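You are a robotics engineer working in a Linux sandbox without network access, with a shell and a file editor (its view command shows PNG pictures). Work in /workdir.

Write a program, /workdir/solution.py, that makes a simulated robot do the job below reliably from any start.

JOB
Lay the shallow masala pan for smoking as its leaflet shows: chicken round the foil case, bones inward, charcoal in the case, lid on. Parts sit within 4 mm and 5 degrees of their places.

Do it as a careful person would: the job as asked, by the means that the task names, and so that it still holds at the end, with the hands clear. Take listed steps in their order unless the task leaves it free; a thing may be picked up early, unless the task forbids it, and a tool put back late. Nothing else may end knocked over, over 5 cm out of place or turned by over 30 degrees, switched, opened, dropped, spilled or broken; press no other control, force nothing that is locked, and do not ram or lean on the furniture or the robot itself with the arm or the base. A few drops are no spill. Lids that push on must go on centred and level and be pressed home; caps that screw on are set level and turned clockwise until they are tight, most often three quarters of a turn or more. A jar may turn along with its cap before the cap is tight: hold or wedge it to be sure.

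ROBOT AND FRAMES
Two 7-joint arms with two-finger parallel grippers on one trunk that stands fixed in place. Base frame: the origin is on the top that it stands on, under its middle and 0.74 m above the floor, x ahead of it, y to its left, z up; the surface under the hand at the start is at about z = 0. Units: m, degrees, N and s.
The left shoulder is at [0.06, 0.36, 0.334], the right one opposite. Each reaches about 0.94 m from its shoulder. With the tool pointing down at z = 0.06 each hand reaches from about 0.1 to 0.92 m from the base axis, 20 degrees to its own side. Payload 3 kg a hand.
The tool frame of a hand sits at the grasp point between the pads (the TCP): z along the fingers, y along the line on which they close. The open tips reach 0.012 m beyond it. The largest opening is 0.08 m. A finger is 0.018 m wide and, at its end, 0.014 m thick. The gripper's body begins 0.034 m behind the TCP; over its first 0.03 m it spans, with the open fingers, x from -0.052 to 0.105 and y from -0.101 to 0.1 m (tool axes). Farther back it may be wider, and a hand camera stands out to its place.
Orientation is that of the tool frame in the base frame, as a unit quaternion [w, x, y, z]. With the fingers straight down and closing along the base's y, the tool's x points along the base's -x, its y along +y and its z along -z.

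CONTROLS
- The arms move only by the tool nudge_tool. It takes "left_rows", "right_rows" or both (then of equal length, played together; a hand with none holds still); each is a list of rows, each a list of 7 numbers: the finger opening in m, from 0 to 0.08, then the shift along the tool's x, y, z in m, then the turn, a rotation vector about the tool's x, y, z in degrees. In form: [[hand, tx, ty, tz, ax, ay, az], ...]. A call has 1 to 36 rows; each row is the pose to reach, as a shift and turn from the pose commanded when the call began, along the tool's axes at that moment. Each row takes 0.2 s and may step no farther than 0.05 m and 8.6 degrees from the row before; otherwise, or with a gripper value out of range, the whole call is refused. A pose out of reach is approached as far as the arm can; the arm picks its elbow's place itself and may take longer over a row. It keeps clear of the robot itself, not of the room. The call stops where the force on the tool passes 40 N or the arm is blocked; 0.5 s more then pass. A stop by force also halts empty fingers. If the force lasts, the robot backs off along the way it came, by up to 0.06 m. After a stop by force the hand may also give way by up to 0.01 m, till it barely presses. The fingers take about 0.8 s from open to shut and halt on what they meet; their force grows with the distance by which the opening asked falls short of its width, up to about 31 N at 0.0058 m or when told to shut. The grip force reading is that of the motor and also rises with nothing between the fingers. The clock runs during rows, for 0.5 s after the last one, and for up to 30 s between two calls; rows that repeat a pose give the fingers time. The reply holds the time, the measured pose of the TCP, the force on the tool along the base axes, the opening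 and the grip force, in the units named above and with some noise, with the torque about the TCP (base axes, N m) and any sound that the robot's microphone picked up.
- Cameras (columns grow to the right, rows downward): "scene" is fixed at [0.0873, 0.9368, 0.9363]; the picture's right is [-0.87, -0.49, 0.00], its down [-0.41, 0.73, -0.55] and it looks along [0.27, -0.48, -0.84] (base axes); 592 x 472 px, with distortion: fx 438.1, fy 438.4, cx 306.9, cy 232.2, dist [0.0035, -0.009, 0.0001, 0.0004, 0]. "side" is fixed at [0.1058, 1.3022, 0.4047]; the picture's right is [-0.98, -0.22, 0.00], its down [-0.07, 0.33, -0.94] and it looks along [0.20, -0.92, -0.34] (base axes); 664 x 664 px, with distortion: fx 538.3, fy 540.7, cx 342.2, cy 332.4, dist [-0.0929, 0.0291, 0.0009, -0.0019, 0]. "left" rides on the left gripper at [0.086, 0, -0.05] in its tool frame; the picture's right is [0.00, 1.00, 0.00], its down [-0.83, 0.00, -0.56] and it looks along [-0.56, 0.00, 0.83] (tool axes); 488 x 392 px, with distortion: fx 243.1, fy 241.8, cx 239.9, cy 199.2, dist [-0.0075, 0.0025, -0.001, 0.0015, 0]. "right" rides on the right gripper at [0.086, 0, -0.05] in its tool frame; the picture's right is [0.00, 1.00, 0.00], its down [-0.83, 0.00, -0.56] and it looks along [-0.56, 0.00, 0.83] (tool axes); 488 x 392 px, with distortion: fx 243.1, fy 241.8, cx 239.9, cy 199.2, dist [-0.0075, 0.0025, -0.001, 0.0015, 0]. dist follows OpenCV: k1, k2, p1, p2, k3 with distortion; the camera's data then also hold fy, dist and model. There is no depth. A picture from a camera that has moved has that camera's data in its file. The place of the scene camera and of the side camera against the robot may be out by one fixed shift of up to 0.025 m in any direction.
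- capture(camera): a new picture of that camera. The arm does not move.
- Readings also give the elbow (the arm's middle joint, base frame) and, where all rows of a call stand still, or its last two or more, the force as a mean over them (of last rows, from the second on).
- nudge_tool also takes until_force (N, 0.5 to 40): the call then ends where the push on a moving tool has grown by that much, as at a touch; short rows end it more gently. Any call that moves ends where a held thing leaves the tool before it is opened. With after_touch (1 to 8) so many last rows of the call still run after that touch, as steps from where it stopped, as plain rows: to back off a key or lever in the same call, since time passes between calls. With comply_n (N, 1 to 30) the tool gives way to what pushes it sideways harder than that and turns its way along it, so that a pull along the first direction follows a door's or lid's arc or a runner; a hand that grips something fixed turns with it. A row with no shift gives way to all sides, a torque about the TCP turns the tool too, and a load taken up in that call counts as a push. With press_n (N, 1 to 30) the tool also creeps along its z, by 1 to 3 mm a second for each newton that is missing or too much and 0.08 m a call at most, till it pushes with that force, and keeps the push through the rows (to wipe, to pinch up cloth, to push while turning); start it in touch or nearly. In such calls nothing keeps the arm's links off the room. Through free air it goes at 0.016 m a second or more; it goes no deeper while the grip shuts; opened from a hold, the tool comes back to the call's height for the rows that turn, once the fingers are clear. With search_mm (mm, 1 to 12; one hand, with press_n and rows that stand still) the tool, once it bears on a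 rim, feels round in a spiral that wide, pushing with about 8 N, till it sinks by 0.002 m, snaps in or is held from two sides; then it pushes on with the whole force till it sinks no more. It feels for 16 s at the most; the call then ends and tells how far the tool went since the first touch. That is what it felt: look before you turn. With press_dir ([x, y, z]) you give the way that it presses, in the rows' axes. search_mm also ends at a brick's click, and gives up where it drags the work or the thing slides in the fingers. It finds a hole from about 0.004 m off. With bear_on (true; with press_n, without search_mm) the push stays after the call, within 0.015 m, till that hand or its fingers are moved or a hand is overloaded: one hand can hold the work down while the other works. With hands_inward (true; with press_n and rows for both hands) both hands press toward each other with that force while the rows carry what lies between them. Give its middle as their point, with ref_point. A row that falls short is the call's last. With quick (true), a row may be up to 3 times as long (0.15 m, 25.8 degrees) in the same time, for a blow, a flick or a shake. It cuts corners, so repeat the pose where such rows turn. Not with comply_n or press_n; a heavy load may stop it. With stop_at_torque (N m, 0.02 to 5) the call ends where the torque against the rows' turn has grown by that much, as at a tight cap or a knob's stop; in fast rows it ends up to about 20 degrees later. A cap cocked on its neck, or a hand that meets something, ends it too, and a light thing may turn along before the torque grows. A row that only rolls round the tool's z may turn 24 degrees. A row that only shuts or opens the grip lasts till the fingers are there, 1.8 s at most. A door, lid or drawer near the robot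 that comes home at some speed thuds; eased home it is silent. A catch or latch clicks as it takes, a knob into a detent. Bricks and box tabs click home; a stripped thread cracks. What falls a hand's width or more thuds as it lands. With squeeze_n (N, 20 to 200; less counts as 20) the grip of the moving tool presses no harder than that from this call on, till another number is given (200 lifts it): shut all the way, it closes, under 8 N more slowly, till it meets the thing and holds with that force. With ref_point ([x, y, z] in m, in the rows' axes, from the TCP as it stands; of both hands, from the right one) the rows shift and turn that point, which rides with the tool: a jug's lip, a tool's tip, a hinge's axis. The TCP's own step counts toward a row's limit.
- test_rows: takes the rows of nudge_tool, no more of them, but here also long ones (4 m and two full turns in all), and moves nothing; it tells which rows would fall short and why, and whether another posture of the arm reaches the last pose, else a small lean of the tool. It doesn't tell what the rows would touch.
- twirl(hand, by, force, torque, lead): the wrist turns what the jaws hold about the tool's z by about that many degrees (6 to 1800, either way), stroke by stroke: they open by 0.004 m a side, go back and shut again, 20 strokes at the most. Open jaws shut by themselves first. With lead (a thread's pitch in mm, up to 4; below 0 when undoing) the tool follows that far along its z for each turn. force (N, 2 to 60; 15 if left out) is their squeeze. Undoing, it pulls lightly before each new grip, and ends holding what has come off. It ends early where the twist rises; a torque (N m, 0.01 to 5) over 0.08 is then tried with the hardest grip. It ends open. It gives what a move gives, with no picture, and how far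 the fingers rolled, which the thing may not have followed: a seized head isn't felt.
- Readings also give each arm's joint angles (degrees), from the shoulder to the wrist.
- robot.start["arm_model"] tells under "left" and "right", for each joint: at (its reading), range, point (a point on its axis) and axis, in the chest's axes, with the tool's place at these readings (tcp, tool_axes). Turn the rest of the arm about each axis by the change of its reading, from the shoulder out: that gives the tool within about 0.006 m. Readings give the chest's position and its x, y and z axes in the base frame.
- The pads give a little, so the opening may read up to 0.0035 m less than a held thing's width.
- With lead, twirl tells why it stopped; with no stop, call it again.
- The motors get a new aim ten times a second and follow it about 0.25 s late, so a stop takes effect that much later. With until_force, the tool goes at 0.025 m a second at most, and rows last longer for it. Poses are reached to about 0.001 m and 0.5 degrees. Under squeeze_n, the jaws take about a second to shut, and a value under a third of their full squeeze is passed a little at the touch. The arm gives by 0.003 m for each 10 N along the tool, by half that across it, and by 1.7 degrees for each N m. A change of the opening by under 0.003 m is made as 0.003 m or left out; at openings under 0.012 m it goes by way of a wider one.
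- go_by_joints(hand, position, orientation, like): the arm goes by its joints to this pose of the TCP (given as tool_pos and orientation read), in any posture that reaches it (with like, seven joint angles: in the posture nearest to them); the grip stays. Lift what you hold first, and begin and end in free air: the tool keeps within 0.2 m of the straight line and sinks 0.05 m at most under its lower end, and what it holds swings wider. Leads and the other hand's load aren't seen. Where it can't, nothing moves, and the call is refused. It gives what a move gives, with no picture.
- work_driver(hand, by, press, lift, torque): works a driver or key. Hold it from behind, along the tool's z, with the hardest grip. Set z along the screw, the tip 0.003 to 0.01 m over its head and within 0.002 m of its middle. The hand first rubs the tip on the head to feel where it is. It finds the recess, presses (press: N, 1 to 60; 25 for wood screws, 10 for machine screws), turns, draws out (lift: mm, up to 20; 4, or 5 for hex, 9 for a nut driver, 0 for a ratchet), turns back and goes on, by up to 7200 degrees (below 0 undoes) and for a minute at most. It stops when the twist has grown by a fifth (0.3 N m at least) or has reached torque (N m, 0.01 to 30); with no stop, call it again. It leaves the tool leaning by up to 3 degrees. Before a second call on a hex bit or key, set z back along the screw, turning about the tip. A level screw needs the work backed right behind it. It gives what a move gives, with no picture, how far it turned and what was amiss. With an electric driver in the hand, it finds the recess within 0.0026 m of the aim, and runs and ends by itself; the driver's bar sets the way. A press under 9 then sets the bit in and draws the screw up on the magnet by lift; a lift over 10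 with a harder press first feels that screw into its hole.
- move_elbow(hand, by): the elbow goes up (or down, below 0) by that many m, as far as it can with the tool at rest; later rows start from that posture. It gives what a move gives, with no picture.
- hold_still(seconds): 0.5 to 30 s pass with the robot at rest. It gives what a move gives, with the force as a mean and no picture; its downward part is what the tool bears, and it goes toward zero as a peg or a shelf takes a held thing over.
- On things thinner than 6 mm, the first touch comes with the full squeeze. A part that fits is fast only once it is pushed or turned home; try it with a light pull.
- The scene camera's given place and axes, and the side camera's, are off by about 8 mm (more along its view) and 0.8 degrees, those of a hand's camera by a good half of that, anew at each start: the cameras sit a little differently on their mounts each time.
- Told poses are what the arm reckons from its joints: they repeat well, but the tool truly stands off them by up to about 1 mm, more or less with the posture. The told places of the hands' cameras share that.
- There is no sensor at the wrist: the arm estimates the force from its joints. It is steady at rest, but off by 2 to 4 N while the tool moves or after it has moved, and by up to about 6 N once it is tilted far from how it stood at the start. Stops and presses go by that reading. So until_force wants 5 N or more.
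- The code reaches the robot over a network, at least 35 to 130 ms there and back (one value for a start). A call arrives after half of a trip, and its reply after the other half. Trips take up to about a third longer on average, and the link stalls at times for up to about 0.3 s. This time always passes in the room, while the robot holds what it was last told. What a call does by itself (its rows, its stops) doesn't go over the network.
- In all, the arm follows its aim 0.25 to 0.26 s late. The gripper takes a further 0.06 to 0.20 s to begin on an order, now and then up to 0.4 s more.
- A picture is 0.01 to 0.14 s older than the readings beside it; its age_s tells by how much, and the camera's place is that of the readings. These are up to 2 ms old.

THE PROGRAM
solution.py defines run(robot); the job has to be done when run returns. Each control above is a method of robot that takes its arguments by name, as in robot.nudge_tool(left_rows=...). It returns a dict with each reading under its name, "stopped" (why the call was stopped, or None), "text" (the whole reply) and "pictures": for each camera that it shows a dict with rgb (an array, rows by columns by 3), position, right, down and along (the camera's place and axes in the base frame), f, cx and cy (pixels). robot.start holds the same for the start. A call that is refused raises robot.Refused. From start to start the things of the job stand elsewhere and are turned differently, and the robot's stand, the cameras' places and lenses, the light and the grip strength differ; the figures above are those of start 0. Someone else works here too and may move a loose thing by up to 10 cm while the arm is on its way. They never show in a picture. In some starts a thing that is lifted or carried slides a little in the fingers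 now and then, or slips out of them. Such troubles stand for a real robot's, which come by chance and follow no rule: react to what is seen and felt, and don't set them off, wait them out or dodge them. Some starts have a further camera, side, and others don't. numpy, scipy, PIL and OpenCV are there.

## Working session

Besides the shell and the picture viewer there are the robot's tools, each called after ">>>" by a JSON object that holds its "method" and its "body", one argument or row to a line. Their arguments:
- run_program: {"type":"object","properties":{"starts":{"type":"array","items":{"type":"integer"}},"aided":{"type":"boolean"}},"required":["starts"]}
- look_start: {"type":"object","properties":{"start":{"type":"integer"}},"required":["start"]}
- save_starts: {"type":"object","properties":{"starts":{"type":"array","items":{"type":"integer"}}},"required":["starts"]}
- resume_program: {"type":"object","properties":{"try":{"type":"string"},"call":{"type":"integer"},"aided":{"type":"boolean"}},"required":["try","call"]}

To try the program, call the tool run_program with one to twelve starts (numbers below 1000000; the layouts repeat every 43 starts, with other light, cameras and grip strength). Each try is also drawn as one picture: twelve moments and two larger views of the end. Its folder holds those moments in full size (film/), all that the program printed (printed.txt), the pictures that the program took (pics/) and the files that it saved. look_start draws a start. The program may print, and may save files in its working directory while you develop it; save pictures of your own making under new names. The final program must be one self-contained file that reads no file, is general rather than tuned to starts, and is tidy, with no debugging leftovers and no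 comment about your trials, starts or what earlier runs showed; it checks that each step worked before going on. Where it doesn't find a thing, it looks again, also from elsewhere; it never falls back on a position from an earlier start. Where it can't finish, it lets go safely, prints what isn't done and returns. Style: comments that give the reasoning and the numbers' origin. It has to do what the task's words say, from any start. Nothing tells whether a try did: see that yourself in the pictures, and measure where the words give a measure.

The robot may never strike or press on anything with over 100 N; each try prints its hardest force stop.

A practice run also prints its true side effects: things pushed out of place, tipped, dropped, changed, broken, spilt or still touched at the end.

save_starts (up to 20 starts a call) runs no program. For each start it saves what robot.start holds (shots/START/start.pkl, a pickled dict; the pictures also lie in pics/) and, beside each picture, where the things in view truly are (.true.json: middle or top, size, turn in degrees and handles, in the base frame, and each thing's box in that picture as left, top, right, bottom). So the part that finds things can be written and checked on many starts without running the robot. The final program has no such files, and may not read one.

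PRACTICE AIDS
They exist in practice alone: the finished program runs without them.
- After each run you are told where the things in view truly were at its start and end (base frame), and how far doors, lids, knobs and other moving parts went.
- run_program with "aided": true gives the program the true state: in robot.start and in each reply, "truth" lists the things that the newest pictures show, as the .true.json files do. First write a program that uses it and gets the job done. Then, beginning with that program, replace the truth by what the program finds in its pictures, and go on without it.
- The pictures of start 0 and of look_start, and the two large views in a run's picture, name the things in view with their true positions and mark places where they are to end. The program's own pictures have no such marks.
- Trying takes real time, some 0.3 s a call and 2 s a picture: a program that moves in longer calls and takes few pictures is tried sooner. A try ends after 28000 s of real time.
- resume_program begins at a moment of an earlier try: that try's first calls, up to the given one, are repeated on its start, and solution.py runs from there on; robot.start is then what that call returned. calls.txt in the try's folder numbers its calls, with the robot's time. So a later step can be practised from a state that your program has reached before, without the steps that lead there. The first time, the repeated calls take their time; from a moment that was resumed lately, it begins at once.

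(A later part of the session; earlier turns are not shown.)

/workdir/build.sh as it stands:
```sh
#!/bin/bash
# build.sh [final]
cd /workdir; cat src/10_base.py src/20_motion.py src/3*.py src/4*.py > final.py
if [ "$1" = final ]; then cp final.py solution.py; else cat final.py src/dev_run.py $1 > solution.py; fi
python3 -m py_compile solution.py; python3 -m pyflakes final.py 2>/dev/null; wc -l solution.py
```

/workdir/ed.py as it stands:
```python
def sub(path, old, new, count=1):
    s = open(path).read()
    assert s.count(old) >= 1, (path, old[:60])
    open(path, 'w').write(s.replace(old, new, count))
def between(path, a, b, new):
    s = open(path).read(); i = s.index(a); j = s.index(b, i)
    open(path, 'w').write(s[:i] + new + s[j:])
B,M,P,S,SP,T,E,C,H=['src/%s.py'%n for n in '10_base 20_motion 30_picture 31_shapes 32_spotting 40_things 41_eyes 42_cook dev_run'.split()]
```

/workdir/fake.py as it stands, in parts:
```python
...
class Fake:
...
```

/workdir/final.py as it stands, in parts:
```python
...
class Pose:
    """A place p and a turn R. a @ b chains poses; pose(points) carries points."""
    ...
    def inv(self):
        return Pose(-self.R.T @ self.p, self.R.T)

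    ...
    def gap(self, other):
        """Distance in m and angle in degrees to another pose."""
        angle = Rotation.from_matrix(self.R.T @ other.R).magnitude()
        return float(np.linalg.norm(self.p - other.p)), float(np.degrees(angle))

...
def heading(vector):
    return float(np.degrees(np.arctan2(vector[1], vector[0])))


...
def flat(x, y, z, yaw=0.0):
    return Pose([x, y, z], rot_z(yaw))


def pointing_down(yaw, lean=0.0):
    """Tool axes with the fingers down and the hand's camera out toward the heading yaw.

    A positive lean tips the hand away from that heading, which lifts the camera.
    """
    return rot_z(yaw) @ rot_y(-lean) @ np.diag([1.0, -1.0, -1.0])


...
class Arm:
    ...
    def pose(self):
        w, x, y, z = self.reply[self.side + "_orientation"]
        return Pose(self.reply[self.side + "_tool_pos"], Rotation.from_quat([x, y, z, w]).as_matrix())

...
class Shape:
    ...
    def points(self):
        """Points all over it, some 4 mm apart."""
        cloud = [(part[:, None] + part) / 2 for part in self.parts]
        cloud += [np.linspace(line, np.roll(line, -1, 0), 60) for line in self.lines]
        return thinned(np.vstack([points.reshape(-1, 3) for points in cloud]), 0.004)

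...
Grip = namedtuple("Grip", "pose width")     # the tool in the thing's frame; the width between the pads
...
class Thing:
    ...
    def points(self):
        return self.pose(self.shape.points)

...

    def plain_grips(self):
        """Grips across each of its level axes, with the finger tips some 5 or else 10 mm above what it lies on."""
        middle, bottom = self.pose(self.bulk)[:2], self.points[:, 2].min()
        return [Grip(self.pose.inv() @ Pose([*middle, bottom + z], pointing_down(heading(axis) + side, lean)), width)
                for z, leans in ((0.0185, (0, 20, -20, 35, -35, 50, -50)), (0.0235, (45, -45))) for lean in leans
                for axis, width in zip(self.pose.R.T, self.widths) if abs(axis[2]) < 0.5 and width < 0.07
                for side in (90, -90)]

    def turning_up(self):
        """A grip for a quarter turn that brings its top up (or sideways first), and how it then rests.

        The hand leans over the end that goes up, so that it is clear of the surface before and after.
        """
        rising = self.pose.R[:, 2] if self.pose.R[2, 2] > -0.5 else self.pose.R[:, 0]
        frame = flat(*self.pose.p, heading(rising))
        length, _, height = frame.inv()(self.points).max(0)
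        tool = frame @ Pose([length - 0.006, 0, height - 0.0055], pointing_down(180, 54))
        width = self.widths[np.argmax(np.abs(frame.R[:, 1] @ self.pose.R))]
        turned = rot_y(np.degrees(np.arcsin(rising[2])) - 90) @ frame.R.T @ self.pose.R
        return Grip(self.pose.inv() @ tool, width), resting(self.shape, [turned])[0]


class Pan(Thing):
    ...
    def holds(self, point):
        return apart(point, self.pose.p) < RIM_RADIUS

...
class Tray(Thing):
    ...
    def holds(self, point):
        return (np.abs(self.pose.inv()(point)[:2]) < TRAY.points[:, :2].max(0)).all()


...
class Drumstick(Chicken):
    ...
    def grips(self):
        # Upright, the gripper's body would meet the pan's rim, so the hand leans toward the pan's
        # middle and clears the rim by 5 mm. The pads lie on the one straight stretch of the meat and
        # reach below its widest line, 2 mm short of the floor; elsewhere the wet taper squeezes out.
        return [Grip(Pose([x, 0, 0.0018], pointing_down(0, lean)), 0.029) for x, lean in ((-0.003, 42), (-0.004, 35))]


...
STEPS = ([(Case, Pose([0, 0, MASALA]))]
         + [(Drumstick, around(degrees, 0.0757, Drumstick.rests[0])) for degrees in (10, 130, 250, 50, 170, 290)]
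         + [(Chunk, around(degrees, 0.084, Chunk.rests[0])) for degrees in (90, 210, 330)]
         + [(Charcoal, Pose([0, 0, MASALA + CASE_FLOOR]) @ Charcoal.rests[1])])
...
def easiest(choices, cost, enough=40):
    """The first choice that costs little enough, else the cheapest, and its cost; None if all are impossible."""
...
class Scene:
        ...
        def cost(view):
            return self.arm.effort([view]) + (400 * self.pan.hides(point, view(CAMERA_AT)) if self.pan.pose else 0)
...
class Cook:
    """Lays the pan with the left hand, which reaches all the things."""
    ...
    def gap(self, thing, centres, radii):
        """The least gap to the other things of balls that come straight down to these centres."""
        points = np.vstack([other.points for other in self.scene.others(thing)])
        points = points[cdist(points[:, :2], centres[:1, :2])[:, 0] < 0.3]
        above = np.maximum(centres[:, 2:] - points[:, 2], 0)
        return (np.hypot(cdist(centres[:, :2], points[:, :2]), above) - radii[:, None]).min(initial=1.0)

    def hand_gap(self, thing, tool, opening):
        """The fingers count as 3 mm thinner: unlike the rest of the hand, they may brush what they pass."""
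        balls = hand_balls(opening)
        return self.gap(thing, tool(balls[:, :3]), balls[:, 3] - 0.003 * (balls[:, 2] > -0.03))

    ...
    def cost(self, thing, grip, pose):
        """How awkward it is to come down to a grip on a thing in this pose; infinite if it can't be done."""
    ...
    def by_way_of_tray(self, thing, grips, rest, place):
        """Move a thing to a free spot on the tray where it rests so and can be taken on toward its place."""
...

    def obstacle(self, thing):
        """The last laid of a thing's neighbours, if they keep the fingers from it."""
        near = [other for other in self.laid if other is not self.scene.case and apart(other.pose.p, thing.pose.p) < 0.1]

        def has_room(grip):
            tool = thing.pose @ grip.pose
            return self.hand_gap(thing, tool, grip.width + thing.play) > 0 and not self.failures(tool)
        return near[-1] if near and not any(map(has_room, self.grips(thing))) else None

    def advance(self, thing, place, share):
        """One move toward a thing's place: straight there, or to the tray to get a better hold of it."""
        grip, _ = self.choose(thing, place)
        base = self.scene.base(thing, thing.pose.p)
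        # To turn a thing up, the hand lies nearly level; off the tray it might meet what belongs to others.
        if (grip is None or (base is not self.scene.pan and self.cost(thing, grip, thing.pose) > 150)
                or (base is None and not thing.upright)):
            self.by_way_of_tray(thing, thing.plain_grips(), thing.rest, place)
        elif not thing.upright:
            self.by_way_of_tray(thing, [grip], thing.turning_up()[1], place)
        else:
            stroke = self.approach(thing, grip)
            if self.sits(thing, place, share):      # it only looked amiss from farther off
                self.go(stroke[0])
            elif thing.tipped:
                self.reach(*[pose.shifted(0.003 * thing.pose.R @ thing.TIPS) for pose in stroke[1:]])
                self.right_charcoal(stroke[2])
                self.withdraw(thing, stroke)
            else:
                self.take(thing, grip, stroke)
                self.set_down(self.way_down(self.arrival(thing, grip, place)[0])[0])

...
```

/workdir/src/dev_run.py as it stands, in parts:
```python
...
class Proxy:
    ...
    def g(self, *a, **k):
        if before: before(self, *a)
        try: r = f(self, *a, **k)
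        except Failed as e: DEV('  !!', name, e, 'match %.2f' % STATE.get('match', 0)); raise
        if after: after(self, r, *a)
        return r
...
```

```bash
cd /workdir; for s in 1048 1072 1077 1080; do grep -B5 RESULT-X runs/057_start$s/dev.txt | grep -v picture | cut -c1-190 | tail -n 6; done; grep -h "RESULT " runs/057*/dev.txt | awk '$4<0.001{print $4,$5,$6,$10}' | sort | tr '\n' ';'; grep "check tray\|TAKE" runs/057_start1045/dev.txt | cut -c1-100 | head -20
```

```text
317 389s   see drumstick [1.13]  [0.3298 0.8048 0.0195] yaw -12.1 tilt 0 ERR -0.2 -0.2 yaw -0.1 (true z 0.0190 tilt 0)
318 390s       nudge [0.3254, 0.8054, 0.0611] [57, -43, -127, 136, 8, 15, 82] [0.2, -2.2, -0.9] 0.0434   
319 392s       nudge [0.3262, 0.8054, 0.0296] [61, -47, -131, 135, 7, 12, 81] [0.2, -1.7, -0.5] 0.0434  {'until_force': 9} 
320 394s       nudge [0.3259, 0.8054, 0.0242] [62, -47, -132, 134, 7, 12, 81] [0.4, -0.7, -0.9] 0.0434 STOPPED stopped in row 3 (left hand): the force on the tool changed by as much as was a
320 394s   !! take the hand was held up match 1.13
320 394s RESULT-X 0.0018 35 the hand was held up
252 336s   see drumstick [0.97]  [0.1649 0.8014 0.015 ] yaw -2.0 tilt 0 ERR -3.1 0.4 yaw -0.0 (true z 0.0190 tilt 0)
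253 337s       nudge [0.1623, 0.8011, 0.0561] [31, -41, -123, 144, 24, 21, 57] [4.1, 2.2, 2.1] 0.0425   
254 339s       nudge [0.1612, 0.8015, 0.0236] [35, -45, -128, 141, 22, 18, 56] [2.2, 1.1, 1.6] 0.0425  {'until_force': 9} 
255 341s       nudge [0.1611, 0.8016, 0.0191] [36, -46, -129, 141, 22, 18, 56] [3.0, -0.2, 4.6] 0.0425 STOPPED stopped in row 3 (left hand): the force on the tool changed by as much as was a
255 341s   !! take the hand was held up match 0.97
255 341s RESULT-X 0.0008 42 the hand was held up
278 362s   see drumstick [1.07]  [0.4308 0.7293 0.0195] yaw -0.5 tilt 0 ERR -0.2 0.3 yaw 0.5 (true z 0.0190 tilt 0)
279 363s       nudge [0.4267, 0.7293, 0.0622] [75, -43, -123, 140, 40, -6, 77] [-1.2, 1.3, 1.2] 0.037   
280 365s       nudge [0.427, 0.7299, 0.0287] [76, -50, -125, 138, 38, -11, 74] [-0.5, 1.8, 0.7] 0.037  {'until_force': 9} 
281 367s       nudge [0.4263, 0.7293, 0.0238] [76, -51, -126, 138, 38, -11, 74] [0.1, 0.9, 1.4] 0.037 STOPPED stopped in row 3 (left hand): the force on the tool changed by as much as was as
281 367s   !! take the hand was held up match 1.07
281 367s RESULT-X 0.0018 35 the hand was held up
312 357s   see drumstick [1.09]  [0.3164 0.7465 0.0195] yaw -8.3 tilt 0 ERR -1.6 0.5 yaw -0.3 (true z 0.0190 tilt 0)
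313 358s       nudge [0.3122, 0.7476, 0.0593] [57, -36, -123, 146, 37, 8, 62] [-1.0, -2.2, 2.7] 0.0374   
314 360s       nudge [0.3121, 0.7474, 0.0272] [60, -42, -127, 144, 36, 4, 60] [-0.2, -1.8, 2.2] 0.0374  {'until_force': 9} 
315 361s       nudge [0.312, 0.7469, 0.0246] [61, -42, -128, 144, 35, 4, 60] [-2.2, -1.3, 5.2] 0.0374 STOPPED stopped in row 3 (left hand): the force on the tool changed by as much as was as
315 361s   !! take the hand was held up match 1.09
315 361s RESULT-X -0.0002 35 the hand was held up
-0.0002 35 -0.2 2.9;-0.0002 35 0.2 -0.1;-0.0002 35 0.2 1.1;-0.0002 35 0.2 1.5;-0.0002 35 0.3 0.2;-0.0002 35 0.8 0.8;-0.0002 35 1.2 4.8;-0.0002 42 -0.2 -1.0;-0.0002 42 -0.3 -0.2;-0.0002 42 0.2 0.4;-0.0002 42 0.3 2.4;-0.0002 42 0.6 1.2;-0.0002 42 0.6 1.8;-0.0002 42 1.1 1.3;-0.0002 42 1.1 2.3;-0.0002 42 1.9 2.2;0.0008 35 -0.3 1.3;0.0008 35 0.4 1.0;0.0008 35 0.7 3.3;0.0008 35 1.1 1.7;0.0008 42 -0.2 1.1;0.0008 42 0.5 -1.4;0.0008 42 0.7 0.0;0.0008 42 0.8 2.7;0.0008 42 1.0 0.4;0.0008 42 1.1 2.5;0.0008 42 1.3 2.8;0.0008 42 2.2 1.8;0.0008 42 2.2 5.1;0.0008 42 2.5 3.8;0.0008 42 2.5 6.3;64 101s  TAKE drumstick [0.231 0.813 0.02 ] yaw -8 lean 35 width 0.029 cost 5
92 136s  TAKE drumstick [0.226 0.746 0.02 ] yaw -8 lean 35 width 0.029 cost 9
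123 168s  TAKE drumstick [0.232 0.814 0.019] yaw -8 lean 35 width 0.029 cost 5
153 199s  TAKE drumstick [0.226 0.746 0.02 ] yaw -7 lean 42 width 0.029 cost 7
179 224s  TAKE drumstick [0.231 0.814 0.019] yaw -8 lean 35 width 0.029 cost 5
205 249s  TAKE drumstick [0.227 0.748 0.018] yaw -4 lean 35 width 0.029 cost 11
231 274s  TAKE drumstick [0.231 0.814 0.019] yaw -8 lean 42 width 0.029 cost 5
257 299s  TAKE drumstick [0.227 0.752 0.016] yaw -5 lean 42 width 0.029 cost 7
```

```bash
cd /workdir; cat > y4.py <<'E'
exec(open('final.py').read())
pan=Pan(); pan.pose=Pose()
class S: 
    def others(s,t): return [pan]
c=Cook.__new__(Cook); c.scene=S()
for x,lean in ((-0.003,42),(-0.004,35),(-0.003,44)):
  for z in (0.0018,0.001):
    print(x,lean,z,[round(1000*c.hand_gap(None,p@Pose([x,0,z],pointing_down(0,lean)),0.043),1) for k,p in STEPS if k is Drumstick][:3])
E
python3 y4.py; cat fake.py | head -60
```

```text
-0.003 42 0.0018 [np.float64(7.2), np.float64(7.2), np.float64(7.2)]
-0.003 42 0.001 [np.float64(7.2), np.float64(7.2), np.float64(7.2)]
-0.004 35 0.0018 [np.float64(5.1), np.float64(5.1), np.float64(5.1)]
-0.004 35 0.001 [np.float64(5.1), np.float64(5.1), np.float64(5.1)]
-0.003 44 0.0018 [np.float64(7.9), np.float64(7.9), np.float64(7.9)]
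-0.003 44 0.001 [np.float64(7.9), np.float64(7.9), np.float64(7.9)]
import pickle,json,glob,numpy as np
class Fake:
    class Refused(Exception): pass
    def __init__(s,n): s.start=pickle.load(open(f'shots/{n}/start.pkl','rb'))
```

```bash
cd /workdir; cat > e32.py <<'E'
from ed import *
sub(T,"""        # reach below its widest line, 2 mm short of the floor; elsewhere the wet taper squeezes out.
        return [Grip(Pose([x, 0, 0.0018], pointing_down(0, lean)), 0.029) for x, lean in ((-0.003, 42), (-0.004, 35))]""",
"""        # reach below its widest line, 1.5 mm short of the floor; elsewhere the wet taper squeezes out.
        return [Grip(Pose([x, 0, 0.001], pointing_down(0, lean)), 0.029) for x, lean in ((-0.003, 42), (-0.004, 35))]""")
between(T,"    def plain_grips(self):","    def turning_up(self):",
'''    def plain_grips(self, twist):
        """Grips across each of its level axes, or so many degrees askew; the finger tips stay 5 or 10 mm up."""
        middle, bottom = self.pose(self.bulk)[:2], self.points[:, 2].min()
        return [Grip(self.pose.inv() @ Pose([*middle, bottom + z], pointing_down(heading(axis) + side + twist, lean)),
                     width + 0.018 * abs(np.sin(np.radians(twist))))        # askew, the pads meet it by their edges
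                for z, leans in ((0.0185, (0, 20, -20, 35, -35, 50, -50)), (0.0235, (45, -45))) for lean in leans
                for axis, width in zip(self.pose.R.T, self.widths) if abs(axis[2]) < 0.5 and width < 0.07
                for side in (90, -90)]

''')
sub(C,"self.by_way_of_tray(thing, thing.plain_grips(), thing.rest, place)","self.by_way_of_tray(thing, self.handholds(thing), thing.rest, place)")
sub(C,"    def obstacle(self, thing):",'''    def handholds(self, thing):
        """Plain grips on a thing. Where the hand has no room, it grips askew, which turns the thing its way."""
        return easiest([thing.plain_grips(twist) for twist in (0, 20, -20, 40, -40)],
                       lambda grips: min(self.cost(thing, grip, thing.pose) for grip in grips), 400)[0] or []

    def obstacle(self, thing):''')
E
python3 e32.py
cat > y5.py <<'E'
exec(open('final.py').read())
from fake import Fake
import time,glob,sys
print(sorted(glob.glob('shots/*'))[:3])
c=Cook(Fake(5)); s=c.scene
s.pan.pose=flat(0.323,0.451,0,3); s.tray.pose=flat(0.317,0.745,0,-8); c.room.leaflets=[flat(0.54,0.65,0,-1)]
d=s.chicken[0]; d.pose=flat(0.5074,0.6441,0.0155,-49)
for tw in (0,20,-20,40,-40):
    t=time.time(); print(tw,np.sort([c.cost(d,g,d.pose) for g in d.plain_grips(tw)])[:4].round(),round(time.time()-t,2))
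# how much of the top and of the pan can be served
rnd=np.random.default_rng(0); s.case.pose=s.pan.pose@STEPS[0][1]
for where in ('pan','top'):
  res=[]
  for i in range(40):
    while True:
        if where=='pan':
            r=rnd.uniform(0.05,0.11); a=rnd.uniform(0,6.28); d.pose=s.pan.pose@flat(r*np.cos(a),r*np.sin(a),0.0235,rnd.uniform(0,360))
            rr=np.linalg.norm((d.points-s.pan.pose.p)[:,:2],axis=1)
            if rr.max()<0.119 and rr.min()>0.03: break
        else:
            d.pose=flat(rnd.uniform(0.15,0.53),rnd.uniform(0.5,0.75),0.0155,rnd.uniform(0,360))
            if c.gap(d,d.points,np.zeros(len(d.points)))>0.002 and not s.pan.holds(d.pose.p) and d.points[:,0].max()<0.54: break
    k=next((tw for tw in (0,20,-20,40,-40) if min(c.cost(d,g,d.pose) for g in d.plain_grips(tw))<400),None)
    res.append(k if k is None else abs(k))
  print(where,{k:res.count(k) for k in set(res)})
E
./build.sh; python3 y5.py
```

```text
1802 solution.py
['shots/0', 'shots/1', 'shots/10']
0 [inf inf inf inf] 0.43
20 [inf inf inf inf] 0.38
-20 [inf inf inf inf] 0.28
40 [76. 85. 87. 90.] 0.62
-40 [inf inf inf inf] 0.38
pan {None: 35, 0: 1, 40: 3, 20: 1}
top {0: 30, 40: 5, None: 1, 20: 4}
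```

```bash
cd /workdir; cat > y6.py <<'E'
exec(open('final.py').read())
from fake import Fake
c=Cook(Fake(5)); s=c.scene
s.pan.pose=flat(0.323,0.451,0,3); s.tray.pose=flat(0.317,0.745,0,-8); c.room.leaflets=[flat(0.54,0.65,0,-1)]
rnd=np.random.default_rng(0); s.case.pose=s.pan.pose@STEPS[0][1]
def grips(d,x,w,twist,zl):
    middle,bottom=d.pose([x,0,0])[:2],d.points[:,2].min()
    return [Grip(d.pose.inv()@Pose([*middle,bottom+z],pointing_down(heading(axis)+side+twist,lean)),width+0.018*abs(np.sin(np.radians(twist))))
        for z,leans in zl for lean in leans for axis,width in zip(d.pose.R.T,w) if abs(axis[2])<0.5 and width<0.07 for side in (90,-90)]
A=((0.0185,(0,20,-20,35,-35,50,-50)),(0.0235,(45,-45)))
B=A+((0.0185,(60,-60)),)
def ok(d,G): return any(c.hand_gap(d,d.pose@g.pose,g.width+d.play)>0.001 and c.cost(d,g,d.pose)<400 for g in G)
for d,z in ((s.chicken[0],0.0235),(s.chicken[6],0.024)):
  out=[]
  for i in range(40):
    while True:
        r=rnd.uniform(0.05,0.11); a=rnd.uniform(0,6.28); d.pose=s.pan.pose@flat(r*np.cos(a),r*np.sin(a),z,rnd.uniform(0,360))
        rr=np.linalg.norm((d.points-s.pan.pose.p)[:,:2],axis=1)
        if rr.max()<0.119 and rr.min()>0.03: break
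    row=[]
    spots=((0.016,d.widths),(-0.003,(1,0.029,1)),(-0.03,(1,0.016,1))) if z<0.0236 else ((0,d.widths),)
    for x,w in spots:
        for zl in (A,B):
            row.append(any(ok(d,grips(d,x,w,tw,zl)) for tw in (0,20,-20,40,-40)))
    out.append(row)
  out=np.array(out); print(d.name,out.mean(0),out[:,::2].any(1).mean(),out.any(1).mean()); d.pose=None
E
python3 y6.py
```

```text
drumstick [0.125 0.125 0.175 0.175 0.15  0.15 ] 0.35 0.35
chunk [0.575 0.575] 0.575 0.575
```

```bash
cd /workdir; ./build.sh
```

```text
1802 solution.py
```

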